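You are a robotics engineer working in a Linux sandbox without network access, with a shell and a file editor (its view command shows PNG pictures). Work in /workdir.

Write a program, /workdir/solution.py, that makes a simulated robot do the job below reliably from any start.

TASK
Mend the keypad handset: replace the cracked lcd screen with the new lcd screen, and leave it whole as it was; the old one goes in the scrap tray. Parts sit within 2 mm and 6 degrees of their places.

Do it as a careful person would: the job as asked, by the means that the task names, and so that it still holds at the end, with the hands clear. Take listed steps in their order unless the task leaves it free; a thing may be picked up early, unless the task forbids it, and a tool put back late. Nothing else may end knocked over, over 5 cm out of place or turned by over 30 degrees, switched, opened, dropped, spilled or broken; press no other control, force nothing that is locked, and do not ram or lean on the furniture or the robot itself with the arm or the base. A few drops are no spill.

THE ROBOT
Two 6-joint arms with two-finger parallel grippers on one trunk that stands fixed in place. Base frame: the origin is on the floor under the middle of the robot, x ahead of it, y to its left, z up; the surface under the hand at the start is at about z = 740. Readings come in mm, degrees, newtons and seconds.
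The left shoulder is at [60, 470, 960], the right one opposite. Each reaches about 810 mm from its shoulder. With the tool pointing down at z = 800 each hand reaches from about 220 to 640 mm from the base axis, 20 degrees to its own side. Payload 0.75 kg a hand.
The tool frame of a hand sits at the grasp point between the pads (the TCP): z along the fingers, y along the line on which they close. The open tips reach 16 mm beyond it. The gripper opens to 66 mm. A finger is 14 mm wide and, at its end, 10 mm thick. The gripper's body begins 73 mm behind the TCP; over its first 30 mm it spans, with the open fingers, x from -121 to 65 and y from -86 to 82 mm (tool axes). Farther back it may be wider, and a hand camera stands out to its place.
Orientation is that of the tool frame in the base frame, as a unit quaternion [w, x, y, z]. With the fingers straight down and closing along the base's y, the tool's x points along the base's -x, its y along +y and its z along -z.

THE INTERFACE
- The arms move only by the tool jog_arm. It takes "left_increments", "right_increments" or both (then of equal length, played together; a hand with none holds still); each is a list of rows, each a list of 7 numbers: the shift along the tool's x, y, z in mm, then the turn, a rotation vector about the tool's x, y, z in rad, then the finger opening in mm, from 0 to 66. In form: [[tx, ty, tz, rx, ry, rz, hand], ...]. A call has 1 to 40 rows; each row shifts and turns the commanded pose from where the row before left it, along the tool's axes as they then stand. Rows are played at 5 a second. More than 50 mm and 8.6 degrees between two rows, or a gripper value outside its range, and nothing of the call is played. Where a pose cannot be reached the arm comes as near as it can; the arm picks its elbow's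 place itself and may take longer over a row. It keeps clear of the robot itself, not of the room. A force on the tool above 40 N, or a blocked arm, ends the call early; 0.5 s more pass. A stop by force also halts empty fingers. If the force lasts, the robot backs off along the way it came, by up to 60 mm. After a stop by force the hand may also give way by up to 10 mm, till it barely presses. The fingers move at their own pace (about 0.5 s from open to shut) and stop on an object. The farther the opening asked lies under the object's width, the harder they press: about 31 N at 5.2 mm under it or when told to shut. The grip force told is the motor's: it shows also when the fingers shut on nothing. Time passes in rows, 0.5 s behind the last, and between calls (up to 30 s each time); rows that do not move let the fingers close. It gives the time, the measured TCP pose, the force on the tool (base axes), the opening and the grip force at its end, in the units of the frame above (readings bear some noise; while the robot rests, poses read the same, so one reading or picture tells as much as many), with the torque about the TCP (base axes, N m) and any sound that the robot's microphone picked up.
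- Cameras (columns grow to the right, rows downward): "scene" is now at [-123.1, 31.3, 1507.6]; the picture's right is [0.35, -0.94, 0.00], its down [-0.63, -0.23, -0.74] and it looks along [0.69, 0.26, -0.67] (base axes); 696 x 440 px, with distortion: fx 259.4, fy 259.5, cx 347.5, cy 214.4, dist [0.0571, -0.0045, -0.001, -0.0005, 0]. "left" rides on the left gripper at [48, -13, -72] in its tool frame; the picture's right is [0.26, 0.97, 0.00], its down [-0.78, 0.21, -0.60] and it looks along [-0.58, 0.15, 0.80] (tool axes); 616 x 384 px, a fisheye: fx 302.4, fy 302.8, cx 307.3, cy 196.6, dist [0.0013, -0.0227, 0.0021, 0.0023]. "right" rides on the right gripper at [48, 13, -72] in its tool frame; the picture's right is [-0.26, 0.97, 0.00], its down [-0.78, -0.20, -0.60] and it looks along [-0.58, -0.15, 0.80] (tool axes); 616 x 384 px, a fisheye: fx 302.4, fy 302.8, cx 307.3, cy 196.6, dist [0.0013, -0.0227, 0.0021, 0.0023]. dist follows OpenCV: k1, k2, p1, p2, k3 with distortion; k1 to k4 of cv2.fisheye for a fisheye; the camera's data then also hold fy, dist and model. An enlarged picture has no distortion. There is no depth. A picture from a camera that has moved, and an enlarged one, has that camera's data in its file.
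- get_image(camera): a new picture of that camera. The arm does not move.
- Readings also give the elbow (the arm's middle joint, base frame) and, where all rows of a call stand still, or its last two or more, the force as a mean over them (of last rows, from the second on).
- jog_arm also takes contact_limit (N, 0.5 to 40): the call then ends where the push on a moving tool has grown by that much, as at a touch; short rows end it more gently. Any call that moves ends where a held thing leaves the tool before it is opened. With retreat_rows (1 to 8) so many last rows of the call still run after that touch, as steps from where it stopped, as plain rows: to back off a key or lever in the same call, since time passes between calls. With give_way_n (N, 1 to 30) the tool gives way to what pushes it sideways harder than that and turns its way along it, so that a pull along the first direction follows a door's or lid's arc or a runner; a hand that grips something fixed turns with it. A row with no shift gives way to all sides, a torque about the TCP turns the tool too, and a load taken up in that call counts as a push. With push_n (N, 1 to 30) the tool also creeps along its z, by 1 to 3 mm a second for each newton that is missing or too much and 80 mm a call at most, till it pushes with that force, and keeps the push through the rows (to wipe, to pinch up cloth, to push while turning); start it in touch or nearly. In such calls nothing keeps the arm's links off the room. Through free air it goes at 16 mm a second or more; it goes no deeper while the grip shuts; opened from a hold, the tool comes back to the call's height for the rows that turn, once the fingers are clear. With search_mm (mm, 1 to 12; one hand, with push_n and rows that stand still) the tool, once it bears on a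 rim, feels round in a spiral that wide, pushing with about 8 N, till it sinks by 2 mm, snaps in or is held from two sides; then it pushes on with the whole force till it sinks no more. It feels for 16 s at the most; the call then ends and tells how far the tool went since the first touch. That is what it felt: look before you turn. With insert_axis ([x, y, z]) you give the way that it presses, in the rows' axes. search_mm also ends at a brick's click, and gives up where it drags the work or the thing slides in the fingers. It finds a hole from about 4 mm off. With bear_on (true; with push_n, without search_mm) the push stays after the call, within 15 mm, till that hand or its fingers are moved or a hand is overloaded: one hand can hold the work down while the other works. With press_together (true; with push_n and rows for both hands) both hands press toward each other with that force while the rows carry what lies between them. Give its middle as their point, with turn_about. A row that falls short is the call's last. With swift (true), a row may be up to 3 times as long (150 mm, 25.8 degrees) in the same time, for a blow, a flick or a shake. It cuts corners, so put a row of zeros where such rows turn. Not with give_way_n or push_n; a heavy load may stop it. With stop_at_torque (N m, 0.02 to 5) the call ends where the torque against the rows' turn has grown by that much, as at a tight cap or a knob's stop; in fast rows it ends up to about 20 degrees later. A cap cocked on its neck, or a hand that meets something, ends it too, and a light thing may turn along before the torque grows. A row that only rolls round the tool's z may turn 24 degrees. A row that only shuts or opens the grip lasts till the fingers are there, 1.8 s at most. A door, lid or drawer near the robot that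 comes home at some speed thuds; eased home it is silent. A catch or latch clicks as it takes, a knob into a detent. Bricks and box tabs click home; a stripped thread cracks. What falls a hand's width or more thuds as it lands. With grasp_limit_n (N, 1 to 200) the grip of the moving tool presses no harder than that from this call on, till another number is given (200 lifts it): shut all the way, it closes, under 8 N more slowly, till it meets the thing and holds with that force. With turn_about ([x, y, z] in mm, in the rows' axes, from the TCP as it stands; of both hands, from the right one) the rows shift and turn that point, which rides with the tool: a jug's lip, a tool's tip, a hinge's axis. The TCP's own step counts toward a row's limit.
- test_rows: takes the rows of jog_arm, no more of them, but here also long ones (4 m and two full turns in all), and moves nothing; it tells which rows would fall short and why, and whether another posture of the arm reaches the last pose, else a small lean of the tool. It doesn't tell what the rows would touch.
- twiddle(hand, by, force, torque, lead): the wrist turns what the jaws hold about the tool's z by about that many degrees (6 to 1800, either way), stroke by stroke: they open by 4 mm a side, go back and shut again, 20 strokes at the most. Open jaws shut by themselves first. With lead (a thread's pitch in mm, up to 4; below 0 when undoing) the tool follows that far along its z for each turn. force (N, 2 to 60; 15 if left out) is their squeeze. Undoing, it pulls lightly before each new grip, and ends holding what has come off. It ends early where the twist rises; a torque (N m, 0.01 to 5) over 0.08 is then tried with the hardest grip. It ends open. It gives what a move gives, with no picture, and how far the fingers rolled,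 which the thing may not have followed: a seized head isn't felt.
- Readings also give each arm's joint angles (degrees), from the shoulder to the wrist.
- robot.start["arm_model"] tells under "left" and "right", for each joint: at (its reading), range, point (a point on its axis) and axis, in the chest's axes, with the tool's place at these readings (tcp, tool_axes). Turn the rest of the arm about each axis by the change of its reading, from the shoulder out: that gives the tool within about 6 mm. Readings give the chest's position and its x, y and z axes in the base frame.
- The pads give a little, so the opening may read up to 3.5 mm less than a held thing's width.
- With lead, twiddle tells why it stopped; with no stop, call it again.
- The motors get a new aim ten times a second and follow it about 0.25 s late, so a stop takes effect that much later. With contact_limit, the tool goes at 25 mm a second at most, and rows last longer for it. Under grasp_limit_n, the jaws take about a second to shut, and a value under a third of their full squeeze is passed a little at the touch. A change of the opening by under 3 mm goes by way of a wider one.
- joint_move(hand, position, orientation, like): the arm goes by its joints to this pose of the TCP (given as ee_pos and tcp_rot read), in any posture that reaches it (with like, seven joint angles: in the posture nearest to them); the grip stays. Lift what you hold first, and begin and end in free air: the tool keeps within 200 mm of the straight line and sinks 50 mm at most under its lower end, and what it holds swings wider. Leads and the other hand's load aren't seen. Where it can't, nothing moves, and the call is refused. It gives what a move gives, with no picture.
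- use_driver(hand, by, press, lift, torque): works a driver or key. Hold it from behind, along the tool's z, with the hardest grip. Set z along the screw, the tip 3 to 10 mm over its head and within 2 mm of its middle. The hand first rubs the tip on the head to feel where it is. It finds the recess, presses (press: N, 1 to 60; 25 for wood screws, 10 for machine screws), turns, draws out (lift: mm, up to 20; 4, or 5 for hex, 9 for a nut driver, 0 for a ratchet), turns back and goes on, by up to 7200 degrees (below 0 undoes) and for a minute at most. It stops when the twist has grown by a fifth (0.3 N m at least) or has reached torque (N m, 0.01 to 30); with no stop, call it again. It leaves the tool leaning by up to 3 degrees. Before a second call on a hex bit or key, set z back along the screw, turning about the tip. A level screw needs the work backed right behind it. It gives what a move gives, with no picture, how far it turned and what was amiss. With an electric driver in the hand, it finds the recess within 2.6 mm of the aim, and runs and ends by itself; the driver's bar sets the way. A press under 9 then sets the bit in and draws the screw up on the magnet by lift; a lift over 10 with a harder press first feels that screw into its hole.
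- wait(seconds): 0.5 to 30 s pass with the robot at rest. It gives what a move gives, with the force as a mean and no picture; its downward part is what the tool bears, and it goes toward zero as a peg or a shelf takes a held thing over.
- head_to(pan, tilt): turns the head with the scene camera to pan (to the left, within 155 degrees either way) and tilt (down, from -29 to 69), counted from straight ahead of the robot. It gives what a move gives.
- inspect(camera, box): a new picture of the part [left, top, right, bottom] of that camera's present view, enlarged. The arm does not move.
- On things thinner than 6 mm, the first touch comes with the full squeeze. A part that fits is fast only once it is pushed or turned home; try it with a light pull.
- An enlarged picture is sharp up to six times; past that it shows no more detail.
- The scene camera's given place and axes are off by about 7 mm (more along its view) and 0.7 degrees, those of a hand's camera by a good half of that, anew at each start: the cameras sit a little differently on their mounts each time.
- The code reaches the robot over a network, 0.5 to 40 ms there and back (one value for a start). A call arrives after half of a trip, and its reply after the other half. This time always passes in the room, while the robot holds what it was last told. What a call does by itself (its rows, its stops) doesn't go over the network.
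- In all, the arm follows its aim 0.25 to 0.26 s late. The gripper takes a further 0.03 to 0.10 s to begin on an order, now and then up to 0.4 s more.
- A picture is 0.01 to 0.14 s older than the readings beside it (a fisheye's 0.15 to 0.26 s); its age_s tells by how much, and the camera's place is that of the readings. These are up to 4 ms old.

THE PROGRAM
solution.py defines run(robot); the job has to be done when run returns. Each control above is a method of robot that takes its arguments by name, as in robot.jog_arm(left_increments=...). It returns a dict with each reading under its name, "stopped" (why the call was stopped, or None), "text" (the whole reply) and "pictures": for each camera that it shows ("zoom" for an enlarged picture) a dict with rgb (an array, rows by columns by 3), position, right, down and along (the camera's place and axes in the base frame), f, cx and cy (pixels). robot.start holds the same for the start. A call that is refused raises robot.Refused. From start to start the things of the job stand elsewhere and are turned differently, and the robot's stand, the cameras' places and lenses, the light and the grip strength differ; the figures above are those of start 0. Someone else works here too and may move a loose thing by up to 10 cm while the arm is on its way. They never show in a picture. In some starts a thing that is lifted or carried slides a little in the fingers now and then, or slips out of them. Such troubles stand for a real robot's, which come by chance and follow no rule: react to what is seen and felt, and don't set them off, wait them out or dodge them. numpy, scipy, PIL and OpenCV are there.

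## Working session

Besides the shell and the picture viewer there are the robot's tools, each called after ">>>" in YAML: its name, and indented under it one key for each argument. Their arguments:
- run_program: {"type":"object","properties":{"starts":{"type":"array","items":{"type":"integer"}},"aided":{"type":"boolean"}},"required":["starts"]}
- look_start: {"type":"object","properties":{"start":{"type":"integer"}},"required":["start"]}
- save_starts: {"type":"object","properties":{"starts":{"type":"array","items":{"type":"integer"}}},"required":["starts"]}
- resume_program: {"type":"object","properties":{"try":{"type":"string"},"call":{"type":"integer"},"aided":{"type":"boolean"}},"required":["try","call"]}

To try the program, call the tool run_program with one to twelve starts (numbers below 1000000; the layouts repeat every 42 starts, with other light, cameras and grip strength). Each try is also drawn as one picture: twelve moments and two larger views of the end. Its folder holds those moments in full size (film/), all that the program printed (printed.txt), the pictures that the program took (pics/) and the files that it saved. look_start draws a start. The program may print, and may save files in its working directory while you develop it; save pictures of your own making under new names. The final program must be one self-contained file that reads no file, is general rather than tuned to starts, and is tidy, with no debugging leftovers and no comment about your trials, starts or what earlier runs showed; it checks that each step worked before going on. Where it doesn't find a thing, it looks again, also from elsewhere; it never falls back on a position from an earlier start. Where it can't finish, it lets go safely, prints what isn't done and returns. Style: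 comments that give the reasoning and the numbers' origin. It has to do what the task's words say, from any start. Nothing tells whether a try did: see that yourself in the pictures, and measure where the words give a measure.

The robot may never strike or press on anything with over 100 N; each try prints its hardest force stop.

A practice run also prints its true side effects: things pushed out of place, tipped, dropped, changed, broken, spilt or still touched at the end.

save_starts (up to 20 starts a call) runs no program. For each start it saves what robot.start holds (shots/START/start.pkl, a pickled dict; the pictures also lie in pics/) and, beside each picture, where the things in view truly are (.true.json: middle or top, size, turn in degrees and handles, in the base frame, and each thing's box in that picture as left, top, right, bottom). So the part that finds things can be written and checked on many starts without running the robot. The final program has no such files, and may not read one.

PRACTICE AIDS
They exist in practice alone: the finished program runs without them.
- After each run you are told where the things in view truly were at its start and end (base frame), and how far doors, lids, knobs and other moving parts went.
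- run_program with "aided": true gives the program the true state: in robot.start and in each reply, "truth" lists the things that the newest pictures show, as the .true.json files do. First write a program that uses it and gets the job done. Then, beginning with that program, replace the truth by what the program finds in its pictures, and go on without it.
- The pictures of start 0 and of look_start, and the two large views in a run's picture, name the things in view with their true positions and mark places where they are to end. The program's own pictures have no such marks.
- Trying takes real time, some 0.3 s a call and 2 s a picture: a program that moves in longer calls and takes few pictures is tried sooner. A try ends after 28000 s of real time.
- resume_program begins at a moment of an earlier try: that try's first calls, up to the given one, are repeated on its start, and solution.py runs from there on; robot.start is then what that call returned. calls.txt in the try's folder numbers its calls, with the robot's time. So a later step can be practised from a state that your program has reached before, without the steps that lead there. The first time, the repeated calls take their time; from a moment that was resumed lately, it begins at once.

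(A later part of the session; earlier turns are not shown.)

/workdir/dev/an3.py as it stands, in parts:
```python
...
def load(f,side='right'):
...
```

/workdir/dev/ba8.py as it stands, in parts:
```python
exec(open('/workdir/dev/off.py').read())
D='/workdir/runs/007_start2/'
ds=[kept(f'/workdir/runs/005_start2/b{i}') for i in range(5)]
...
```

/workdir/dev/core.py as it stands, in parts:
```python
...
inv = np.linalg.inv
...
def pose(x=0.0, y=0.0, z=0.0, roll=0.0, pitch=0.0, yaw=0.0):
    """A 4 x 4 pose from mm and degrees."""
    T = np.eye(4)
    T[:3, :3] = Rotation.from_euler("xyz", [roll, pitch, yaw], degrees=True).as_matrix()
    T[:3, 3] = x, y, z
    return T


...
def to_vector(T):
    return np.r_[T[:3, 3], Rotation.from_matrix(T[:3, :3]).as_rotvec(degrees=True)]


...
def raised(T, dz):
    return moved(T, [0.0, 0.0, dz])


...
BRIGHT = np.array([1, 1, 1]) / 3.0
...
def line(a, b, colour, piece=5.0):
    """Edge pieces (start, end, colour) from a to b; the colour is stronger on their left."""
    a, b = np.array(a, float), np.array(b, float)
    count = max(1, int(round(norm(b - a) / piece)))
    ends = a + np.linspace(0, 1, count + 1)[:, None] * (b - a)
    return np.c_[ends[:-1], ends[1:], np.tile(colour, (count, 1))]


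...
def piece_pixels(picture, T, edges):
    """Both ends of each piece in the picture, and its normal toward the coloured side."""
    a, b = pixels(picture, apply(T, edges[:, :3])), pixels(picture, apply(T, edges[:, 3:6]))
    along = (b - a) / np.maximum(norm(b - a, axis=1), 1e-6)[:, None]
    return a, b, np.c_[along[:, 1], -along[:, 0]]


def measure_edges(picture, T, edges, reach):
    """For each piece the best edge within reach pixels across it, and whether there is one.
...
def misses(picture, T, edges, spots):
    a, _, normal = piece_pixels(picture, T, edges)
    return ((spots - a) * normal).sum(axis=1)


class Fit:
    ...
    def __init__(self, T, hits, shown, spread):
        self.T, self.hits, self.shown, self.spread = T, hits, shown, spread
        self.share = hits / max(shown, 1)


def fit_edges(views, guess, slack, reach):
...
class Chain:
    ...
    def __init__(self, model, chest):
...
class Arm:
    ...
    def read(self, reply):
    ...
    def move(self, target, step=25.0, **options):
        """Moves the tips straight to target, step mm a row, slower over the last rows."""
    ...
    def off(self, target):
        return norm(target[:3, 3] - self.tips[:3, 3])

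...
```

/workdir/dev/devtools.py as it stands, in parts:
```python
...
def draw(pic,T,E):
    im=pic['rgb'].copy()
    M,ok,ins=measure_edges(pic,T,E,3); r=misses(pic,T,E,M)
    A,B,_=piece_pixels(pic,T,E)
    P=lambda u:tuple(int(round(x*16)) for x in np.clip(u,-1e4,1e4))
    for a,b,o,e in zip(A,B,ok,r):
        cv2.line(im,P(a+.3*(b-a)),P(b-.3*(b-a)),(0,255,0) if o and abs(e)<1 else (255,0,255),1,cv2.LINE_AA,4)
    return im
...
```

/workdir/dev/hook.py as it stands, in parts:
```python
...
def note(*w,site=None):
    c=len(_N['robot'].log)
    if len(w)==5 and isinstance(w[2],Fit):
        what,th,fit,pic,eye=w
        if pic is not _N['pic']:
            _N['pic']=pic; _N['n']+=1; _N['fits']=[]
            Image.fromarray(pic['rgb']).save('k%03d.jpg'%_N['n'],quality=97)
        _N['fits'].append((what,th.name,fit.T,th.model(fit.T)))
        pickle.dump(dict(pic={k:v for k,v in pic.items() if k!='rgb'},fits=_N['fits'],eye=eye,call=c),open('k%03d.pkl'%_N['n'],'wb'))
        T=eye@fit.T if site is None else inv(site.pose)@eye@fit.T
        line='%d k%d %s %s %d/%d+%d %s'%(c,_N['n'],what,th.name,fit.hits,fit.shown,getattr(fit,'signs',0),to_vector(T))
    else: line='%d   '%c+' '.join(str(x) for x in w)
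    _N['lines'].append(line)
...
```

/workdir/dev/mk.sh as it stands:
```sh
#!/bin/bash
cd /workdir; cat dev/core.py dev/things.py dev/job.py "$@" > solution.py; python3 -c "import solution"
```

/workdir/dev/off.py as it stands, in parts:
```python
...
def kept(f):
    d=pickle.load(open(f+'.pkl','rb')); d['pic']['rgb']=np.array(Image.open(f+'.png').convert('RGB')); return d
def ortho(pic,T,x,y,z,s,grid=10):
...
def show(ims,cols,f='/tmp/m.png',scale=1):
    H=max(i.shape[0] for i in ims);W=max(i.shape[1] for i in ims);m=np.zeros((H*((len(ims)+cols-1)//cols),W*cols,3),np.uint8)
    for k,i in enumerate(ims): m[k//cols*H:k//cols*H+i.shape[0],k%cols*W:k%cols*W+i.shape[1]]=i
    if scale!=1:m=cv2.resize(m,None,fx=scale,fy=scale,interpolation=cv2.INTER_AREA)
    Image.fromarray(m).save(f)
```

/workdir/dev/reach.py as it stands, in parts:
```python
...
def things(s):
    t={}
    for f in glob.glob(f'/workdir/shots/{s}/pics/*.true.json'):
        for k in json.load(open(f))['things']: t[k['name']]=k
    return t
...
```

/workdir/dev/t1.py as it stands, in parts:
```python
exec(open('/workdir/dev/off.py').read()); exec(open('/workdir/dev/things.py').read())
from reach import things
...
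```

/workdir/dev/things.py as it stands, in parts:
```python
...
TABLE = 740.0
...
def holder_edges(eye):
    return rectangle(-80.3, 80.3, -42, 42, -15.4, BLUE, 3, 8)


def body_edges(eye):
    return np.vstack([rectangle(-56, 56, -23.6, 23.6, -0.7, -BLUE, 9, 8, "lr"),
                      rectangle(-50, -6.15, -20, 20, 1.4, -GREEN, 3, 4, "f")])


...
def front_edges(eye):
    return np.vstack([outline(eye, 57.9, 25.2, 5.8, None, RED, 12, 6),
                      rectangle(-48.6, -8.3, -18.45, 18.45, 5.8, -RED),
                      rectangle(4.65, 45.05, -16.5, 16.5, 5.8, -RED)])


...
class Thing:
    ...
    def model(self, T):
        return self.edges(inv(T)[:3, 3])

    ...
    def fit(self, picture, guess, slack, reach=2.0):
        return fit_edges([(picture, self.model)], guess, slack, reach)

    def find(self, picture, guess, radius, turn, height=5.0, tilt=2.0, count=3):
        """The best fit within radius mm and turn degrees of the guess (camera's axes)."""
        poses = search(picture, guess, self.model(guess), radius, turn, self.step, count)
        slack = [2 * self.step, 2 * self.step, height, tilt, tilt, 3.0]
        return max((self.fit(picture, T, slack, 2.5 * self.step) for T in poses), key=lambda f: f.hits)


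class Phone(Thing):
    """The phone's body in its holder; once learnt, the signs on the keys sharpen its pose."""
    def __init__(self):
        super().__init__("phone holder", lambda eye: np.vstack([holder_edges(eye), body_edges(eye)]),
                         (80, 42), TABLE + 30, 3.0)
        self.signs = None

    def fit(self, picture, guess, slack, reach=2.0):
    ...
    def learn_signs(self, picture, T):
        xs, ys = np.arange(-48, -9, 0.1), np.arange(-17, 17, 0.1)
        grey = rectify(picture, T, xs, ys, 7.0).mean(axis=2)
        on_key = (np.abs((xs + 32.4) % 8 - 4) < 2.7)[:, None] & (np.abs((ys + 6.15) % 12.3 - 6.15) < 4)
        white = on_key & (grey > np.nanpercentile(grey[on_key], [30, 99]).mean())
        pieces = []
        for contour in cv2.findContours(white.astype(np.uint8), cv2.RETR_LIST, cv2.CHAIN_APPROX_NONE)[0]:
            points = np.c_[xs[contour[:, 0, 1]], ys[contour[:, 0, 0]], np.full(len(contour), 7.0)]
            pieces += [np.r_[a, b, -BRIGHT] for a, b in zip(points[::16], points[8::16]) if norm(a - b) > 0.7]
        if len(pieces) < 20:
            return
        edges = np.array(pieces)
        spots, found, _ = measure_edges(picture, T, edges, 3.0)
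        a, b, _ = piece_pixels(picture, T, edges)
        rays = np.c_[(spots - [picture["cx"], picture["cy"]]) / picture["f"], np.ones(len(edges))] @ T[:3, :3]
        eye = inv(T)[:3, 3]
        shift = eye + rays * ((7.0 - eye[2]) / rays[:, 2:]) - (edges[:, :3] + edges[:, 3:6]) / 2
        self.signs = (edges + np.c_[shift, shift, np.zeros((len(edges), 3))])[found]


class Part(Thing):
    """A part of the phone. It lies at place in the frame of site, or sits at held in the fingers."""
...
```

```bash
cd /workdir; cat dev/job.py
```

```text
# ---------------------------------------------------------------- the job

def note(*words, **things):
    pass


def levelled(T):
    return pose(*T[:3, 3], yaw=yaw_of(T))


def lean_for(arm, T, least=FINGER_SKEW):
    """The least lean of the fingers with which the arm reaches frame T, up to 30 mm above it."""
    for lean in np.arange(least, 60):
        if arm.chain.stretch(T @ hand_pose(lean, z=30)) < 590:
            break
    return lean


class Job:
    def __init__(self, robot):
        self.robot = robot
        self.left, self.right = Arm(robot, "left"), Arm(robot, "right")
        self.phone = Phone()
        self.board = Thing("spare screen board", board_edges, (85, 65), TABLE + 10, 3.0)
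        self.tray = Thing("scrap tray", tray_edges, (40, 55), TABLE + 4, 3.0)
        self.front = Part("front", front_edges, (57.9, 25.2), self.phone, pose(), pose(), 1.8, 4.5)
        self.bezel = Part("bezel", bezel_edges, (25.2, 20.3), self.phone, pose(24), pose(24), 2.2, 3.5)
        self.old = Part("cracked screen", lcd_edges, (23, 18), self.phone, pose(24), None, 1.5, 3.5)
        self.new = Part("new screen", lcd_edges, (23, 18), self.board, pose(-44, 28, 3), pose(24), 1.6, 3.5)

    # ---- looking

    def stand_aside(self, arm):
        if arm.tips[2, 3] < TABLE + 150:
            arm.move(raised(arm.tips, 60), step=15)
        arm.move(hand_pose(FINGER_SKEW, 300, 330 if arm is self.left else -330, TABLE + 240), step=40)

    def survey(self, *sites):
        for arm in (self.left, self.right):
            self.stand_aside(arm)
        for pan, tilt, y in [(-5, 54, -50), (-20, 50, -250), (15, 50, 200)]:
            self.robot.head_to(pan=pan, tilt=tilt)
            picture = self.robot.inspect(camera="scene", box=[128, 81, 568, 359])["pictures"]["zoom"]
            eye, missing = camera_pose(picture), []
            for site in sites:
                fit = site.find(picture, inv(eye) @ pose(450, y, site.level), 380, 80, 0.5, 0.3)
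                note("survey", site, fit, picture, eye)
                if fit.share > 0.45 and fit.hits >= 16:
                    site.pose = levelled(eye @ fit.T)
                else:
                    missing.append(site)
            sites = missing
            if not sites:
                return
        raise Trouble(f"the {sites[0].name} was not found")

    def travel(self, arm, target, grip=None):
        way = gap(arm.tips, target)
        if norm(way[:2]) > 25:
            height = max(target[2, 3], self.phone.pose[2, 3] + 32)
            if arm.tips[2, 3] < height - 6:
                arm.move(raised(arm.tips, height - arm.tips[2, 3]), step=12)
            if height > target[2, 3] + 6:
                arm.move(raised(target, height - target[2, 3]), grip=grip)
        arm.move(target, grip=grip)

    def accept(self, arm, site, fit):
        if fit.hits < 14 or fit.share < 0.35 or fit.spread[:3].max() > 1.0:
            return False
        arm.level_by(fit.T)
        site.pose = arm.eye @ fit.T
        return True

    def look_around(self, arm, site):
        """Finds the site from high above its last known place, or else with the scene camera."""
        above = levelled(site.pose) @ pose(-20, 0, 130)
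        way = above[:2, 3] - arm.chain.shoulder[:2]
        above = pose(*above[:3, 3], yaw=np.degrees(np.arctan2(way[1], way[0])) / 2)
        self.travel(arm, above @ hand_pose(lean_for(arm, above)))
        picture = self.robot.get_image(camera=arm.side)["pictures"][arm.side]
        for roll, pitch in [(0, 0), (0, 3), (0, -3), (3, 0), (-3, 0)]:
            guess = inv(arm.eye) @ site.pose @ pose(roll=roll, pitch=pitch)
            fit = site.find(picture, guess, 150, 50, 8, 3)
            note("around", site, fit, picture, arm.eye)
            if fit.share > 0.5 and self.accept(arm, site, fit):
                return True
        return False

    def visit(self, arm, site, hand, grip=None):
        """Brings the tips to hand, a pose in the site's frame, and sees the site from there."""
        for attempt in range(5):
            self.travel(arm, site.pose @ hand, grip)
            picture = arm.photo(site.corners(site.pose, 10))
            fit = site.find(picture, inv(arm.eye) @ site.pose, 40, 10)
            note("visit", site, fit, picture, arm.eye)
            if self.accept(arm, site, fit):
                if arm.off(site.pose @ hand) < 15:
                    return picture
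            elif attempt > 2 or not self.look_around(arm, site):
                self.survey(site)
        raise Trouble(f"the hand's camera does not find the {site.name}")

    def glance(self, arm, site):
        """A new picture after a short move, and the site's pose from it."""
        picture = arm.photo(site.corners(site.pose))
        fit = site.fit(picture, inv(arm.eye) @ site.pose, [1, 1, 1, 0.15, 0.15, 0.3])
        note("glance", site, fit, picture, arm.eye)
        if not self.accept(arm, site, fit):
            raise Trouble(f"the {site.name} is no longer where it was")
        return picture

    def see_lying(self, arm, part, picture):
        guess = inv(arm.eye) @ part.site.pose @ part.place
        fit = part.find(picture, guess, 10, 15, 1.5, 1.5)
        note("lying", part, fit, picture, arm.eye, site=part.site)
        if fit.share < 0.55:
            raise Trouble(f"the {part.name} does not lie where it should")
        part.place = inv(part.site.pose) @ arm.eye @ fit.T

    def see_held(self, arm, part, picture, site):
        guess = inv(arm.camera) @ part.held
        fit = part.fit(picture, guess, [1.5, 0.5, 1.5, 3, 3, 2])
        if fit.share < 0.7:
            fits = [part.find(picture, guess @ pose(roll=roll, pitch=pitch), 8, 8, 3, 4, 1)
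                    for roll, pitch in [(0, 0), (5, 0), (-5, 0), (0, 8), (0, -8), (0, 16), (0, -16)]]
            fit = max([fit] + fits, key=lambda f: f.hits)
        note("held", part, fit, picture, arm.eye, site=site)
        if fit.share < 0.45:
            raise Trouble(f"the {part.name} does not show between the fingers")
        part.held = arm.camera @ fit.T

    # ---- handling

    def take(self, arm, part, lean):
        site, hand = part.site, part.hand(lean)
        picture = self.visit(arm, site, raised(levelled(part.place) @ hand, 35), part.width + 8)
        self.see_lying(arm, part, picture)
        if part is self.bezel and self.phone.signs is None:
            self.learn_signs(arm, picture)
        for attempt in range(3):
            arm.move(raised(levelled(site.pose @ part.place) @ hand, 9), step=8)
            self.see_lying(arm, part, self.glance(arm, site))
            target = levelled(site.pose @ part.place) @ hand
            arm.settle(raised(target, 7), lambda e: norm(e[:2]) < 1.3 and abs(e[5]) < 1, 4)
            arm.move(raised(target, 0.5), step=2.5)
            arm.settle(target, lambda e: norm(e[:2]) < 1.3 and abs(e[2]) < 0.5, 5)
            note("at grip", gap(target, arm.tips))
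            arm.set_grip(0, grasp_limit_n=7)
            arm.set_grip(0, grasp_limit_n=200)
            note("gripped", gap(target, arm.tips), arm.opening)
            if -3.5 < arm.opening - part.width < 0.5:
                part.held = inv(arm.tips) @ site.pose @ part.place
                self.see_held(arm, part, self.glance(arm, site), site)
                off = gap(hand, inv(part.held))
                note("hand off", off)
                if attempt == 2 or abs(off[2]) < 1.0 and norm(off[3:5]) < 2.5:
                    arm.move(raised(arm.tips, 8), step=2, free=False)
                    arm.move(raised(target, 30), step=8)
                    return
            part.held = None
            arm.set_grip(part.width + 8)
        raise Trouble(f"the fingers did not get hold of the {part.name}")

    def learn_signs(self, arm, picture):
        def model(T):
            bezel = self.bezel.model(T @ self.bezel.seat) + [24, 0, 0, 24, 0, 0, 0, 0, 0]
            return np.vstack([self.phone.model(T), bezel])
        fit = fit_edges([(picture, model)], inv(arm.eye) @ self.phone.pose, [1, 1, 1, 0.5, 0.5, 0.5], 1.0)
        self.phone.learn_signs(picture, fit.T)

    def let_go(self, arm, part, site, place):
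        arm.set_grip(part.width + 6)
        part.held, part.site, part.place = None, site, place
        arm.move(raised(arm.tips, 8), step=2.5)
        arm.move(raised(arm.tips, 22), step=8)

    def park(self, arm, part, place):
        picture = self.visit(arm, self.board, raised(place, 42) @ inv(part.held))
        self.see_held(arm, part, picture, self.board)
        target = self.board.pose @ place @ inv(part.held)
        arm.move(raised(target, 15), step=8)
        arm.settle(raised(target, 15), lambda e: norm(e[:2]) < 1.5, 3)
        arm.move(raised(target, -1.5), step=2, free=False)
        note("parked", gap(target, arm.tips))
        self.let_go(arm, part, self.board, place)
        self.see_lying(arm, part, self.glance(arm, self.board))

    def scrap(self, arm, part):
        way = self.tray.pose[:2, 3] - arm.chain.shoulder[:2]
        frame = pose(*self.tray.pose[:3, 3], yaw=np.degrees(np.arctan2(way[1], way[0])))
        hand = inv(self.tray.pose) @ frame @ hand_pose(lean_for(arm, frame, 10))
        self.see_held(arm, part, self.visit(arm, self.tray, raised(hand, 60)), self.tray)
        corners = part.corners(hand @ part.held)
        target = self.tray.pose @ moved(hand, [*-corners[:, :2].mean(axis=0), 2 - corners[:, 2].min()])
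        arm.settle(raised(target, 30), lambda e: norm(e[:2]) < 3, 3)
        arm.move(target, step=5, free=False)
        place = levelled(inv(self.tray.pose) @ arm.tips @ part.held)
        place[2, 3] = 0
        self.let_go(arm, part, self.tray, place)
        self.see_lying(arm, part, self.visit(arm, self.tray, raised(hand, 60)))

    def highest_corner(self, part, T):
        return part.corners(inv(part.seat) @ T)[:, 2].max()

    def seat(self, arm, part):
        phone = self.phone
        self.see_held(arm, part, self.visit(arm, phone, raised(part.seat, 32) @ inv(part.held)), phone)
        arm.move(raised(phone.pose @ part.seat @ inv(part.held), 10), step=8)
        self.see_held(arm, part, self.glance(arm, phone), phone)
        for hop in range(10):
            target = phone.pose @ part.seat @ inv(part.held)
            radial = target[:2, 3] - arm.chain.shoulder[:2]
            radial /= norm(radial)

            def lined_up(e):
                return (abs(e[:2] @ radial) < 0.6 and abs(e[0] * radial[1] - e[1] * radial[0]) < 0.25
                        and abs(e[2]) < 1.2 and abs(e[5]) < 0.25 and norm(e[3:5]) < 0.6)
            arm.settle(raised(target, part.clear), lined_up, 6)
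            note("hover", gap(target, arm.tips))
            arm.move(raised(target, -2), step=1.5, free=False, rest=False)
            note("down", gap(target, arm.tips), arm.force)
            for _ in range(3):
                if gap(target, arm.tips)[2] < 0.5:
                    break
                arm.wiggle()
                note("wiggled", gap(target, arm.tips), arm.force)
            self.see_held(arm, part, self.glance(arm, phone), phone)
            at = inv(phone.pose) @ arm.tips @ part.held
            if at[2, 3] < 0.6:
                break
        self.let_go(arm, part, phone, levelled(at))
        self.see_lying(arm, part, self.glance(arm, phone))

    def press(self, arm, part, lean):
        opening = 34.6 if part is self.bezel else 39
        arm.set_grip(opening)
        target = self.phone.pose @ levelled(part.place) @ hand_pose(lean, z=5.1 if part is self.bezel else 5.8)
        arm.move(raised(target, 4), step=8)
        arm.settle(raised(target, 3), lambda e: norm(e[:2]) < 0.8, 4)
        arm.sounds = ""
        for depth in range(2, 50, 4):
            arm.send([arm.aim(arm.joints_for(raised(target, -depth)), [0, 1, 1, 0, 0, 0])] * 2)
            note("press", depth, gap(target, arm.tips), arm.force, arm.sounds)
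            if arm.sounds:
                break
        arm.move(raised(target, 25), step=8)
        self.see_lying(arm, part, self.glance(arm, self.phone))

    def mend(self):
        right, left, phone = self.right, self.left, self.phone
        self.survey(phone, self.board, self.tray)
        right.calibrate()
        self.look_around(right, phone)
        lean = lean_for(right, phone.pose @ pose(24))
        note("lean", lean, to_vector(right.twist))
        self.take(right, self.front, lean)
        self.park(right, self.front, pose(2, -35, 4.9))
        self.take(right, self.bezel, lean)
        self.park(right, self.bezel, pose(40, 28, -5))
        if lean_for(left, phone.pose @ pose(24)) < 17:
            self.stand_aside(right)
            left.calibrate()
            self.look_around(left, phone)
            self.take(left, self.old, lean_for(left, phone.pose @ pose(24)))
            self.scrap(left, self.old)
            self.stand_aside(left)
        else:
            self.take(right, self.old, lean)
            self.scrap(right, self.old)
        for part in (self.new, self.bezel, self.front):
            self.take(right, part, lean)
            self.seat(right, part)
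            if part is not self.new:
                self.press(right, part, lean)
        self.stand_aside(right)


def run(robot):
    Job(robot).mend()
```

```bash
cd /workdir; python3 - <<'E'
import re
s=open('dev/things.py').read()
s=s.replace('''        super().__init__("phone holder", lambda eye: np.vstack([holder_edges(eye), body_edges(eye)]),
                         (80, 42), TABLE + 30, 3.0)
        self.signs = None
''','''        super().__init__("phone holder", self.all_edges, (80, 42), TABLE + 30, 3.0)
        self.closed = True
        self.signs = None

    def all_edges(self, eye):
        return np.vstack([holder_edges(eye), front_edges(eye) if self.closed else body_edges(eye)])
''')
s=s.replace("np.abs((xs + 32.4) % 8 - 4) < 2.7)[:, None] & (np.abs((ys + 6.15) % 12.3 - 6.15) < 4)","np.abs((xs + 32.1) % 8 - 4) < 2.7)[:, None] & (np.abs((ys + 6.2) % 12.4 - 6.2) < 4)")
s=s.replace("np.r_[a, b, -BRIGHT] for a, b in zip(points","np.r_[a, b, BRIGHT] for a, b in zip(points")
s=s.replace("key=lambda f: f.hits)\n\n\nclass Phone","key=lambda f: f.hits + f.signs)\n\n\nclass Phone")
open('dev/things.py','w').write(s)
s=open('dev/core.py').read()
s=s.replace("        self.share = hits / max(shown, 1)\n","        self.share = hits / max(shown, 1)\n        self.signs = 0\n")
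open('dev/core.py','w').write(s)
s=open('dev/job.py').read()
s=s.replace('''        if part is self.bezel and self.phone.signs is None:
            self.learn_signs(arm, picture)
''','''        if site is self.phone and site.signs is None:
            site.learn_signs(picture, inv(arm.eye) @ site.pose)
''')
a=s.index("    def learn_signs"); b=s.index("    def let_go")
s=s[:a]+s[b:]
s=s.replace('''                    arm.move(raised(arm.tips, 8), step=2, free=False)
''','''                    arm.move(raised(arm.tips, 8), step=2, free=False)
                    self.phone.closed = False
''')
open('dev/job.py','w').write(s)
E
cat > dev/t2.py <<'E'
exec(open('/workdir/dev/off.py').read()); exec(open('/workdir/dev/things.py').read())
D='/workdir/runs/007_start2/'
K=lambda n:kept(glob.glob(D+n+'_*.png')[0][:-4])
ph=Phone(); d=K('03'); f=ph.find(d['pic'],d['T'],40,10); print(f.hits,f.shown)
ph.learn_signs(d['pic'],f.T); print(len(ph.signs))
ims=[ortho(d['pic'],f.T,(-55,5),(-25,25),7,10,4)]
for n in ('03','10','12','21','37'):
    ph.closed=n=='03'
    d=K(n); f=ph.find(d['pic'],d['T'],40,10); print(f.hits,f.shown,f.signs,f.spread)
    if n in('10','12'):
        b=Part("bezel", bezel_edges, (25.2, 20.3), None, pose(24), pose(24), 2.2, 3.5).fit(d['pic'],f.T@pose(24),[1,1,.1,.1,.1,1]); print(to_vector(inv(f.T)@b.T))
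    if n in('12','03'): ims.append(draw(d['pic'],f.T,np.vstack([ph.model(f.T),ph.signs])))
show(ims,3)
E
python3 dev/t2.py; dev/mk.sh dev/hook.py
```

```text
116 138
137
116 138 136 [0.01 0.01 0.03 0.04 0.04 0.02]
62 65 100 [0.01 0.01 0.06 0.05 0.05 0.03]
[23.9  -0.03  0.1   0.   -0.07 -0.07]
59 69 126 [0.01 0.02 0.04 0.05 0.05 0.03]
[23.79  0.03 -0.07  0.03  0.01 -0.06]
54 69 130 [0.01 0.02 0.04 0.05 0.05 0.03]
44 69 128 [0.01 0.02 0.04 0.05 0.05 0.03]
```

View /tmp/m.png

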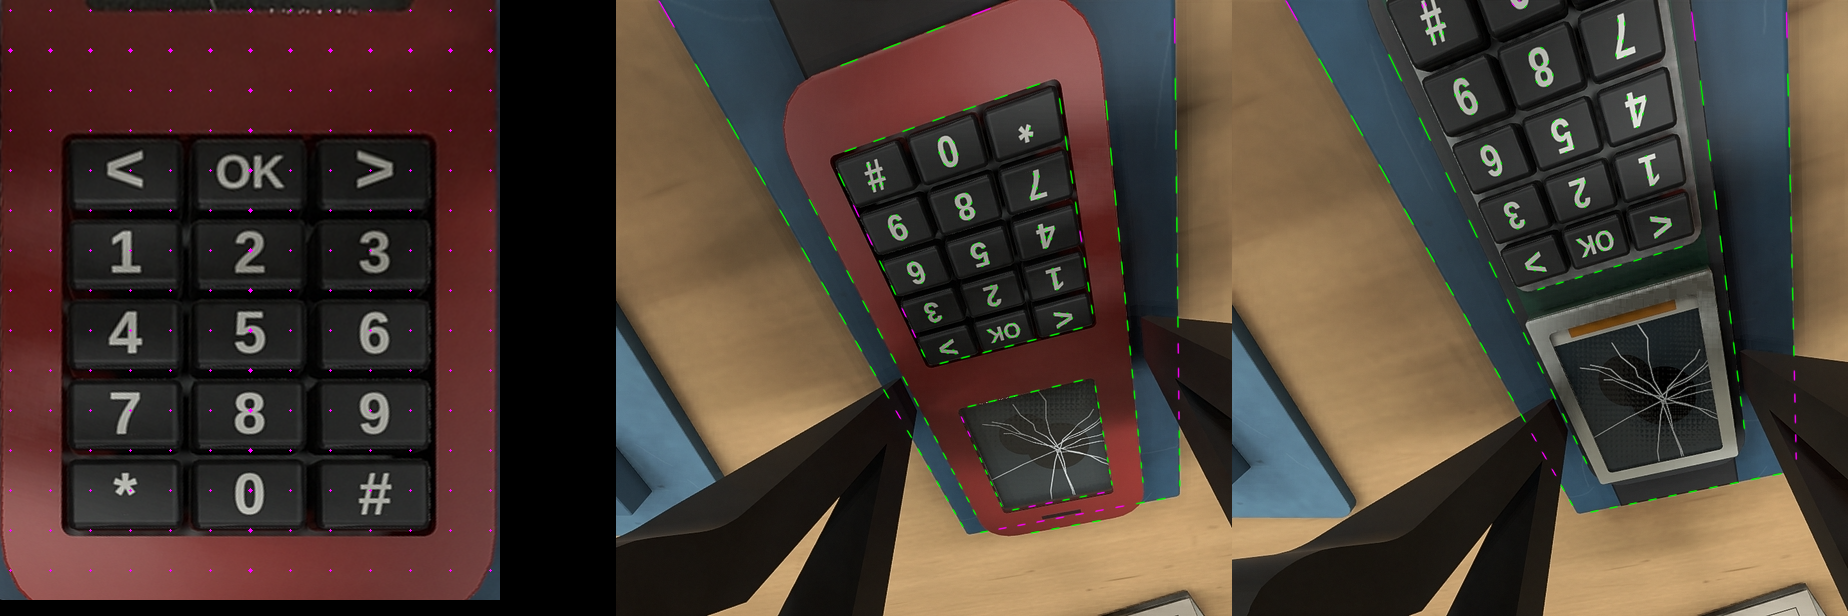

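>>> run_program:
  starts: [2]
  aided: true

```text
start 2: the program ran to its end; ended at 366 s after 212 calls; force stops 1, the hardest at 40 N; side effects: kp bezel is still touched; picture: runs/010_start2/film.png
truly, at the start (base frame, mm): new lcd screen middle [298.0, -186.0, 755.0], turned -107.0 degrees; keypad phone middle [365.0, -50.0, 767.0], turned -90.0 degrees; keypad middle [337.0, -50.0, 774.0], turned -90.0 degrees; screen bezel middle [389.0, -50.0, 773.0], turned -90.0 degrees; phone front middle [365.0, -50.0, 772.0], turned -90.0 degrees; cracked lcd screen middle [389.0, -50.0, 772.0], turned -90.0 degrees; scrap top [403.0, 137.0, 744.0], turned -127.0 degrees; spare screen board middle [332.0, -225.0, 750.0], turned -107.0 degrees; scrap tray middle [403.0, 137.0, 751.0], turned -127.0 degrees; phone holder middle [365.0, -50.0, 753.0], turned -90.0 degrees; keypad phone leaflet middle [700.0, -173.0, 873.0], turned -73.0 degrees; pressure plate middle [465.0, -533.0, 757.0], turned -90.0 degrees; replacement screen middle [305.0, -533.0, 754.0], turned -90.0 degrees; phone board middle [385.0, -625.0, 746.0], turned -90.0 degrees; foam pad middle [465.0, -625.0, 755.0], turned -90.0 degrees; purple phone middle [305.0, -625.0, 757.0], turned -90.0 degrees
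truly, at the end (base frame, mm): new lcd screen middle [389.0, -50.0, 772.0], turned -90.0 degrees; keypad phone middle [365.0, -50.0, 767.0], turned -90.0 degrees; keypad middle [337.0, -50.0, 774.0], turned -90.0 degrees; screen bezel middle [389.0, -50.0, 773.0], turned -90.0 degrees; phone front middle [323.0, -259.0, 757.0], turned -107.0 degrees; cracked lcd screen middle [405.0, 140.0, 746.0], turned -28.0 degrees; scrap top [403.0, 137.0, 744.0], turned -127.0 degrees; phone holder middle [365.0, -50.0, 753.0], turned -90.0 degrees; scrap tray middle [403.0, 137.0, 751.0], turned -127.0 degrees; spare screen board middle [332.0, -225.0, 750.0], turned -107.0 degrees; keypad phone leaflet middle [700.0, -173.0, 873.0], turned -73.0 degrees; folded blue t-shirt middle [405.0, 546.0, 769.0], turned -89.0 degrees; folded blue t-shirt middle [411.0, 538.0, 749.0], turned -91.0 degrees
s
    arm.send([arm.aim(arm.joints_for(raised(target, -depth)), [0, 1, 1, 0, 0, 0])] * 2)
    ~~~~~~~~^^^^^^^^^^^^^^^^^^^^^^^^^^^^^^^^^^^^^^^^^^^^^^^^^^^^^^^^^^^^^^^^^^^^^^^^^^^
  File "solution.py", line 384, in send
    raise Trouble(f"the {self.side} arm was stopped: {reply['stopped']}")
<run_path>.Trouble: the right arm was stopped: stopped in row 2 (right hand): the force on the tool passed its limit at 40 N (the readings are from after the stop); the commanded pose is now the measured one
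```

```bash
cd /workdir; cat runs/010_start2/notes.txt | cut -c1-170 | head -120
```

```text
4 k1 survey phone holder 118/135+0 [363.25 -36.59 769.76 0.12 0.16 0.25]
4 k1 survey spare screen board 62/62+0 [329.85 -209.34 749.61 0.19 0.40 -16.80]
4 k1 survey scrap tray 19/38+0 [401.56 145.49 744.01 0.00 -0.02 -37.56]
10 k2 around phone holder 118/133+0 [361.12 -55.85 770.00 0.09 2.43 -0.75]
10   lean 4.25 [0.00 0.00 0.00 1.25 -2.09 -0.04]
12 k3 visit phone holder 127/140+0 [365.44 -55.01 771.03 -1.32 -0.12 -1.06]
12 k3 lying front 88/96+0 [-0.01 0.00 -0.10 0.05 -0.19 -0.02]
14 k4 glance phone holder 121/138+137 [365.61 -54.40 771.18 -0.04 -0.09 -1.03]
14 k4 lying front 88/95+0 [0.02 0.02 -0.04 0.10 -0.01 -0.03]
17   at grip [-0.56 -0.76 -0.45 -0.08 0.17 0.16]
19   gripped [-0.84 0.29 0.33 0.03 0.19 0.18] 49.3
20 k5 glance phone holder 119/141+135 [365.60 -54.26 771.44 0.02 -0.01 -1.10]
20 k5 held front 89/96+0 [0.03 0.02 0.01 0.23 0.02 -0.01]
20   hand off [-0.86 0.15 0.03 -0.22 0.18 0.21]
21      >> heard: pop
24 k6 visit spare screen board 33/59+0 [345.94 -228.39 739.51 0.54 1.18 -17.62]
27 k7 visit spare screen board 19/46+0 [343.06 -235.80 739.73 -1.04 0.02 -18.73]
30 k8 around spare screen board 24/62+0 [456.65 -151.98 734.52 0.65 -0.65 -68.67]
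30 k8 around spare screen board 25/62+0 [462.14 -150.35 732.53 -1.53 0.37 -69.39]
30 k8 around spare screen board 24/62+0 [479.20 -229.15 741.89 -0.23 0.05 -68.80]
30 k8 around spare screen board 26/62+0 [480.99 -228.26 738.43 1.06 -0.52 -68.83]
30 k8 around spare screen board 25/62+0 [459.87 -151.03 732.95 -0.56 -0.37 -69.08]
35 k9 survey spare screen board 62/62+0 [330.85 -209.61 749.57 0.15 0.49 -16.58]
37 k10 visit spare screen board 29/62+0 [352.00 -237.70 751.32 1.90 -1.45 -18.19]
40 k11 visit spare screen board 31/41+0 [332.08 -230.53 748.76 -2.29 0.14 -18.57]
42 k12 visit spare screen board 36/46+0 [332.05 -229.17 750.55 -0.37 -0.02 -18.29]
42 k12 held front 88/96+0 [2.88 -34.86 46.75 0.12 0.27 -0.26]
44   parked [0.57 -0.56 -0.26 -0.07 -0.09 0.14]
48 k13 glance spare screen board 27/43+0 [331.95 -229.18 750.72 -0.04 -0.03 -18.39]
48 k13 lying front 79/96+0 [2.29 -35.03 4.51 -0.26 0.10 0.25]
51 k14 visit phone holder 68/72+135 [364.82 -53.76 771.49 0.29 0.39 -0.88]
51 k14 lying bezel 67/67+0 [23.86 0.08 0.13 0.02 -0.12 -0.03]
53 k15 glance phone holder 61/69+126 [365.39 -53.80 771.12 0.01 -0.01 -1.01]
53 k15 lying bezel 67/67+0 [23.86 0.08 0.04 0.07 -0.16 -0.01]
56   at grip [-0.09 -0.43 0.50 -0.08 -0.15 -0.11]
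58   gripped [0.25 -0.00 0.39 0.01 -0.29 -0.06] 39.7
59 k16 glance phone holder 56/71+130 [365.35 -53.96 771.16 -0.09 -0.09 -0.94]
59 k16 held bezel 66/67+0 [23.88 0.07 -0.14 0.10 -0.14 0.01]
59   hand off [0.27 0.14 0.50 0.02 -0.07 -0.11]
60      >> heard: pop
64 k17 visit spare screen board 28/50+0 [359.36 -237.08 750.16 0.79 2.51 -17.64]
68 k18 visit spare screen board 30/35+0 [334.30 -227.92 747.13 0.16 -0.76 -17.77]
72 k19 visit spare screen board 25/41+0 [334.13 -229.14 751.00 0.09 0.83 -17.59]
72 k19 held bezel 43/67+0 [35.73 28.71 34.39 -0.13 2.11 -0.41]
74   parked [0.62 1.01 2.03 0.14 -0.16 -0.18]
78 k20 glance spare screen board 21/37+0 [334.38 -229.26 750.49 -0.01 0.01 -17.73]
78 k20 lying bezel 47/67+0 [43.79 28.94 -1.76 0.60 1.90 1.45]
81 k21 visit phone holder 67/72+135 [366.89 -53.74 770.49 -0.42 -2.61 -0.66]
81 k21 lying cracked screen 71/71+0 [23.81 0.05 0.29 0.03 0.09 -0.02]
83 k22 glance phone holder 58/69+128 [365.23 -53.82 771.21 -0.09 -0.06 -0.95]
83 k22 lying cracked screen 71/71+0 [23.79 0.07 0.20 0.03 0.07 -0.03]
86   at grip [-0.37 -0.53 -0.45 -0.02 0.25 -0.18]
88   gripped [0.43 -0.07 -0.58 0.16 -0.02 -0.10] 34.5
89 k23 glance phone holder 50/71+130 [365.36 -54.09 771.47 -0.06 0.02 -1.03]
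89 k23 held cracked screen 69/71+0 [24.03 0.19 0.09 0.12 0.04 -0.04]
89   hand off [0.05 0.13 -0.70 0.10 -0.09 0.01]
93 k24 visit scrap tray 23/30+0 [405.22 133.84 743.52 0.78 -0.01 -37.17]
95 k25 around scrap tray 14/36+0 [502.84 198.33 745.70 2.85 -1.49 -58.06]
95 k25 around scrap tray 11/11+0 [407.22 129.83 737.43 1.71 1.37 -37.30]
95 k25 around scrap tray 14/36+0 [502.88 198.49 745.75 2.58 -1.67 -58.36]
95 k25 around scrap tray 10/34+0 [497.90 195.80 748.60 3.31 -0.16 -55.26]
95 k25 around scrap tray 12/12+0 [406.87 131.21 738.07 -1.50 -0.05 -39.36]
100 k26 survey scrap tray 18/38+0 [404.99 149.66 743.98 0.00 -0.02 -37.17]
102 k27 visit scrap tray 19/26+0 [399.20 126.79 741.89 0.39 -0.41 -37.14]
104 k28 visit scrap tray 30/38+0 [407.29 136.14 742.71 0.85 1.93 -37.37]
104 k28 held cracked screen 51/71+0 [-1.36 -11.79 58.43 23.50 -23.46 96.70]
111 k29 visit scrap tray 29/29+0 [404.14 129.49 742.53 -0.30 0.07 -37.31]
111 k29 lying cracked screen 71/71+0 [-0.27 5.12 0.72 -0.03 -0.02 98.38]
114 k30 visit spare screen board 46/62+0 [331.01 -230.58 751.77 -1.89 0.68 -17.51]
114 k30 lying new screen 71/71+0 [-44.06 28.00 2.72 -0.11 -0.02 -0.06]
116 k31 glance spare screen board 32/62+0 [330.95 -230.18 751.31 -0.03 -0.04 -18.30]
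116 k31 lying new screen 71/71+0 [-44.03 28.03 2.61 -0.23 -0.10 -0.07]
125   at grip [-0.21 0.17 -0.48 0.13 0.15 -0.42]
127   gripped [-0.93 -0.34 -0.09 -0.01 0.35 -0.46] 34.8
128 k32 glance spare screen board 35/62+0 [331.10 -230.13 751.43 -0.03 -0.06 -18.35]
128 k32 held new screen 68/71+0 [-45.39 27.07 3.18 -2.20 0.05 -0.44]
128   hand off [0.42 0.19 -0.75 2.09 0.35 -0.10]
133 k33 visit phone holder 52/72+136 [365.14 -53.31 771.37 0.66 0.32 -0.91]
133 k33 held new screen 66/71+0 [21.55 -1.15 29.25 -0.98 0.25 0.19]
135 k34 glance phone holder 56/71+133 [365.81 -53.03 771.37 0.16 -0.03 -1.03]
135 k34 held new screen 68/71+0 [24.40 1.57 11.17 0.26 -0.27 0.19]
137   hover [-0.00 0.27 3.57 -0.02 -0.15 0.20]
138   down [1.02 1.66 1.58 0.31 -0.23 0.08] [-5.20 -8.10 5.70]
139   wiggled [2.31 3.49 1.76 0.79 -0.59 -0.02] [-3.70 -3.90 5.30]
140   wiggled [1.91 2.66 1.58 0.39 -0.36 0.01] [-2.70 -2.30 7.40]
141   wiggled [2.15 2.89 1.48 0.46 -0.42 0.01] [0.70 1.70 9.00]
142 k35 glance phone holder 54/71+133 [365.60 -53.62 771.23 -0.21 0.00 -0.97]
142 k35 held new screen 69/71+0 [26.31 3.46 1.61 0.69 -0.41 -0.03]
146   hover [-0.30 -0.39 2.74 -0.07 0.16 -0.15]
147   down [0.06 -0.04 0.83 0.05 0.03 -0.00] [-3.20 -4.00 6.90]
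148   wiggled [0.17 -0.03 0.72 0.07 0.01 -0.01] [2.10 2.30 9.80]
149   wiggled [0.07 -0.03 0.72 0.07 0.01 -0.00] [2.00 2.60 9.80]
150   wiggled [0.07 -0.04 0.72 0.03 -0.03 0.04] [1.30 1.70 9.10]
151 k36 glance phone holder 54/71+131 [365.64 -53.75 771.38 -0.03 -0.04 -0.90]
151 k36 held new screen 69/71+0 [24.03 0.07 0.55 0.04 -0.01 -0.07]
155 k37 glance phone holder 63/69+124 [364.59 -54.56 771.40 -0.13 0.23 -0.87]
155 k37 lying new screen 71/71+0 [24.02 0.08 0.26 0.00 0.11 -0.04]
158 k38 visit spare screen board 31/40+0 [332.80 -227.65 749.91 0.31 0.58 -17.93]
158 k38 lying bezel 53/67+0 [44.13 28.92 -0.35 -0.54 4.59 0.27]
160 k39 glance spare screen board 20/36+0 [333.43 -228.09 748.94 -0.03 -0.02 -18.08]
160 k39 lying bezel 67/67+0 [43.80 28.72 0.88 -0.64 8.72 0.54]
162   at grip [-0.20 -0.00 -0.03 -0.23 0.07 0.09]
164   gripped [0.83 1.40 -0.01 0.16 -0.18 0.16] 39.6
165 k40 glance spare screen board 16/34+0 [333.56 -227.71 749.06 -0.00 -0.00 -18.00]
165 k40 held bezel 66/67+0 [44.12 29.70 0.50 -0.73 8.61 0.53]
165   hand off [-0.31 0.12 0.24 0.90 -8.74 0.07]
168 k41 glance spare screen board 19/35+0 [333.02 -228.10 749.44 -0.05 0.01 -18.02]
168 k41 lying bezel 67/67+0 [44.24 29.77 0.49 -0.47 8.83 0.60]
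170   at grip [-0.15 0.15 -0.18 0.04 0.04 0.00]
172   gripped [1.01 0.71 0.21 0.25 -0.17 -0.06] 39.5
173 k42 glance spare screen board 16/34+0 [333.28 -227.85 749.66 0.00 -0.00 -18.08]
173 k42 held bezel 67/67+0 [45.57 30.36 0.18 -0.41 8.65 0.30]
173   hand off [-1.16 0.12 0.12 0.66 -8.74 0.29]
176 k43 glance spare screen board 18/35+0 [332.41 -227.85 750.37 -0.03 0.03 -18.06]
176 k43 lying bezel 67/67+0 [46.27 30.59 -0.46 -0.28 8.76 0.33]
177   at grip [-0.25 0.55 0.25 -0.09 0.14 -0.02]
179   gripped [0.40 1.11 0.64 0.07 -0.03 -0.03] 39.6
180 k44 glance spare screen board 21/34+0 [331.95 -227.56 751.02 -0.00 -0.02 -18.00]
180 k44 held bezel 67/67+0 [46.40 31.45 -1.01 -0.54 8.60 0.34]
180   hand off [0.06 0.11 0.51 0.60 -8.60 -0.10]
```

View /workdir/runs/010_start2/film.png

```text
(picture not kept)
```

```bash
cd /workdir; tail -n +121 runs/010_start2/notes.txt | cut -c1-150 | head -42; python3 - <<'E'
import pickle
s,l=pickle.load(open('/workdir/runs/010_start2/log.pkl','rb'))
print(l[-1][2]['text'])
E
```

```text
185 k45 visit phone holder 61/72+136 [366.32 -54.80 769.82 -0.09 -0.76 -1.19]
185 k45 held bezel 46/67+0 [24.83 -0.68 30.57 -0.53 0.62 0.05]
187 k46 glance phone holder 47/71+136 [365.96 -54.92 770.30 -0.06 -0.10 -1.25]
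187 k46 held bezel 60/67+0 [23.06 -0.34 9.45 0.32 0.40 0.63]
193   hover [-0.31 -0.13 3.45 -0.06 -0.01 0.03]
194   down [-0.24 0.99 1.35 0.36 -0.20 0.20] [-1.00 -1.20 5.80]
195      >> heard: snap
195   wiggled [0.26 -0.09 -0.26 0.14 -0.29 -0.16] [-3.70 -4.60 4.70]
196 k47 glance phone holder 48/71+134 [366.28 -55.02 770.33 -0.02 -0.06 -1.31]
196 k47 held bezel 66/67+0 [23.90 0.08 -0.28 0.11 -0.21 -0.15]
200 k48 glance phone holder 66/70+131 [365.93 -54.77 770.17 0.06 0.06 -1.26]
200 k48 lying bezel 67/67+0 [23.81 0.05 -0.05 -0.03 -0.06 -0.17]
205   press 2 [0.52 0.91 1.57 0.08 -0.16 -0.17] [-5.60 -7.20 7.00] 
206   press 6 [0.62 1.01 1.47 0.12 -0.19 -0.17] [-3.00 -3.10 11.40] 
207   press 10 [0.71 1.01 1.28 0.12 -0.20 -0.17] [-5.00 -4.80 16.10] 
208   press 14 [0.81 1.21 1.17 0.17 -0.23 -0.17] [-5.90 -7.30 20.80] 
209   press 18 [1.66 1.73 1.25 0.37 -0.37 -0.19] [-7.70 -10.70 25.60] 
210   press 22 [2.02 2.65 1.24 0.55 -0.52 -0.16] [-7.00 -8.50 28.50] 
211   press 26 [2.22 2.84 1.14 0.60 -0.57 -0.12] [-9.50 -10.00 32.60] 
212      >> stopped in row 2 (right hand): the force on the tool passed its limit at 40 N (the readings are from after the stop); the commanded pose i
Traceback (most recent call last):
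  File "solution.py", line 910, in run
    try: _run(robot)
         ~~~~^^^^^^^
  File "solution.py", line 873, in run
    Job(robot).mend()
    ~~~~~~~~~~~~~~~^^
  File "solution.py", line 868, in mend
    self.press(right, part, lean)
    ~~~~~~~~~~^^^^^^^^^^^^^^^^^^^
  File "solution.py", line 836, in press
    arm.send([arm.aim(arm.joints_for(raised(target, -depth)), [0, 1, 1, 0, 0, 0])] * 2)
    ~~~~~~~~^^^^^^^^^^^^^^^^^^^^^^^^^^^^^^^^^^^^^^^^^^^^^^^^^^^^^^^^^^^^^^^^^^^^^^^^^^^
  File "solution.py", line 384, in send
    raise Trouble(f"the {self.side} arm was stopped: {reply['stopped']}")
<run_path>.Trouble: the right arm was stopped: stopped in row 2 (right hand): the force on the tool passed its limit at 40 N (the readings are from af

time: 366.1
left_ee_pos: [303.1, 330.6, 997.2]
left_tcp_rot: [0.04, -0.001, 0.999, -0.003]
left_force: [-1.0, -0.9, 0.4]
left_moment: [-0.01, 0.0, 0.0]
left_opening: 66.0
left_gripper_force: 0.1
left_joint angles: [31.3, -16.1, 0.0, 119.3, -2.2, 72.8, 31.9]
left_elbow: [39.1, 483.6, 1263.4]
right_ee_pos: [394.7, -52.6, 791.9]
right_tcp_rot: [0.026, 0.014, 1.0, 0.004]
right_force: [3.9, 4.7, 3.6]
right_moment: [-0.01, 0.02, 0.02]
right_opening: 35.8
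right_gripper_force: 2.9
right_joint angles: [52.1, 46.4, 0.0, 69.8, -2.4, 61.7, 54.7]
right_elbow: [218.5, -269.0, 1125.7]
right joints allow a turn about the tool's z of: [120.0, -230.0]
chest position: [-0.1, -0.2, 960.3]
chest axes: [[1.0, 0.0, 0.0001], [0.0, 1.0, 0.0001], [-0.0001, -0.0001, 1.0]]
head pan, tilt: [-5.0, 54.0]
stops so far: 1, the hardest at 40 N
stopped in row 2 (right hand): the force on the tool passed its limit at 40 N (the readings are from after the stop); the commanded pose is now the measured one
```

```bash
cd /workdir; cat dev/devtools.py; cat > dev/see.py <<'E'
# usage: see.py run cols scale k1 k2 ...   (draws the fits of kept pictures)
exec(open('/workdir/dev/off.py').read())
D=glob.glob('/workdir/runs/%s_*'%sys.argv[1])[0]+'/'
ims=[]
for k in sys.argv[4:]:
    raw=k.endswith('r'); k=int(k.rstrip('r'))
    d=pickle.load(open(D+'k%03d.pkl'%k,'rb')); p=d['pic']; p['rgb']=np.array(Image.open(D+'k%03d.jpg'%k))
    im=p['rgb'].copy()
    for what,name,T,e in ([] if raw else d['fits']):
        if not len(e): continue
        sp,ok,_=measure_edges(p,T,e,3.0); ok&=np.abs(misses(p,T,e,sp))<1
        a,b,_=piece_pixels(p,T,e)
        for u,v,o in zip(a,b,ok):
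            if np.abs(np.r_[u,v]).max()<5000: cv2.line(im,tuple(np.rint((u*.8+v*.2)*8).astype(int)),tuple(np.rint((u*.2+v*.8)*8).astype(int)),(0,255,0) if o else (255,0,255),1,cv2.LINE_AA,3)
    cv2.putText(im,str(k),(5,25),0,.9,(255,255,0),2); ims.append(im)
show(ims,int(sys.argv[2]),scale=float(sys.argv[3]))
E
python3 dev/see.py 010 3 0.8 6 8 10 17 19 39
```

```text
# ---------------- dev only
import pickle
from PIL import Image
np.set_printoptions(precision=2, suppress=True, linewidth=170)
class Log:
    def __init__(s,robot):
        s.robot=robot; s.start=robot.start; s.Refused=robot.Refused; s.log=[]
    def __getattr__(s,n):
        f=getattr(s.robot,n)
        def g(**kw):
            r=f(**kw)
            d={k:v for k,v in r.items() if k not in('pictures',)}
            d['pictures']={c:{a:b for a,b in p.items() if a!='rgb'} for c,p in r.get('pictures',{}).items()}
            s.log.append((n,kw,d))
            for l in r['text'].split('\n'):
                if 'sound' in l or 'heard' in l or 'stopped' in l: print('   >>',len(s.log),l)
            return r
        return g
    def dump(s): pickle.dump(({k:v for k,v in s.start.items() if k!='pictures'},s.log),open('log.pkl','wb'))
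def draw(pic,T,E):
    im=pic['rgb'].copy()
    M,ok,ins=measure_edges(pic,T,E,3); r=misses(pic,T,E,M)
    A,B,_=piece_pixels(pic,T,E)
    P=lambda u:tuple(int(round(x*16)) for x in np.clip(u,-1e4,1e4))
    for a,b,o,e in zip(A,B,ok,r):
        cv2.line(im,P(a+.3*(b-a)),P(b-.3*(b-a)),(0,255,0) if o and abs(e)<1 else (255,0,255),1,cv2.LINE_AA,4)
    return im
def keep(name,pic,**kw):
    Image.fromarray(pic['rgb']).save(name+'.png')
    pickle.dump(dict(pic={k:v for k,v in pic.items() if k!='rgb'},**kw),open(name+'.pkl','wb'))
def truth(robot,name):
    import json
    t=robot.start['truth']
    t=t['things'] if isinstance(t,dict) else t
    for k in t:
        if k['name']==name: return k
```

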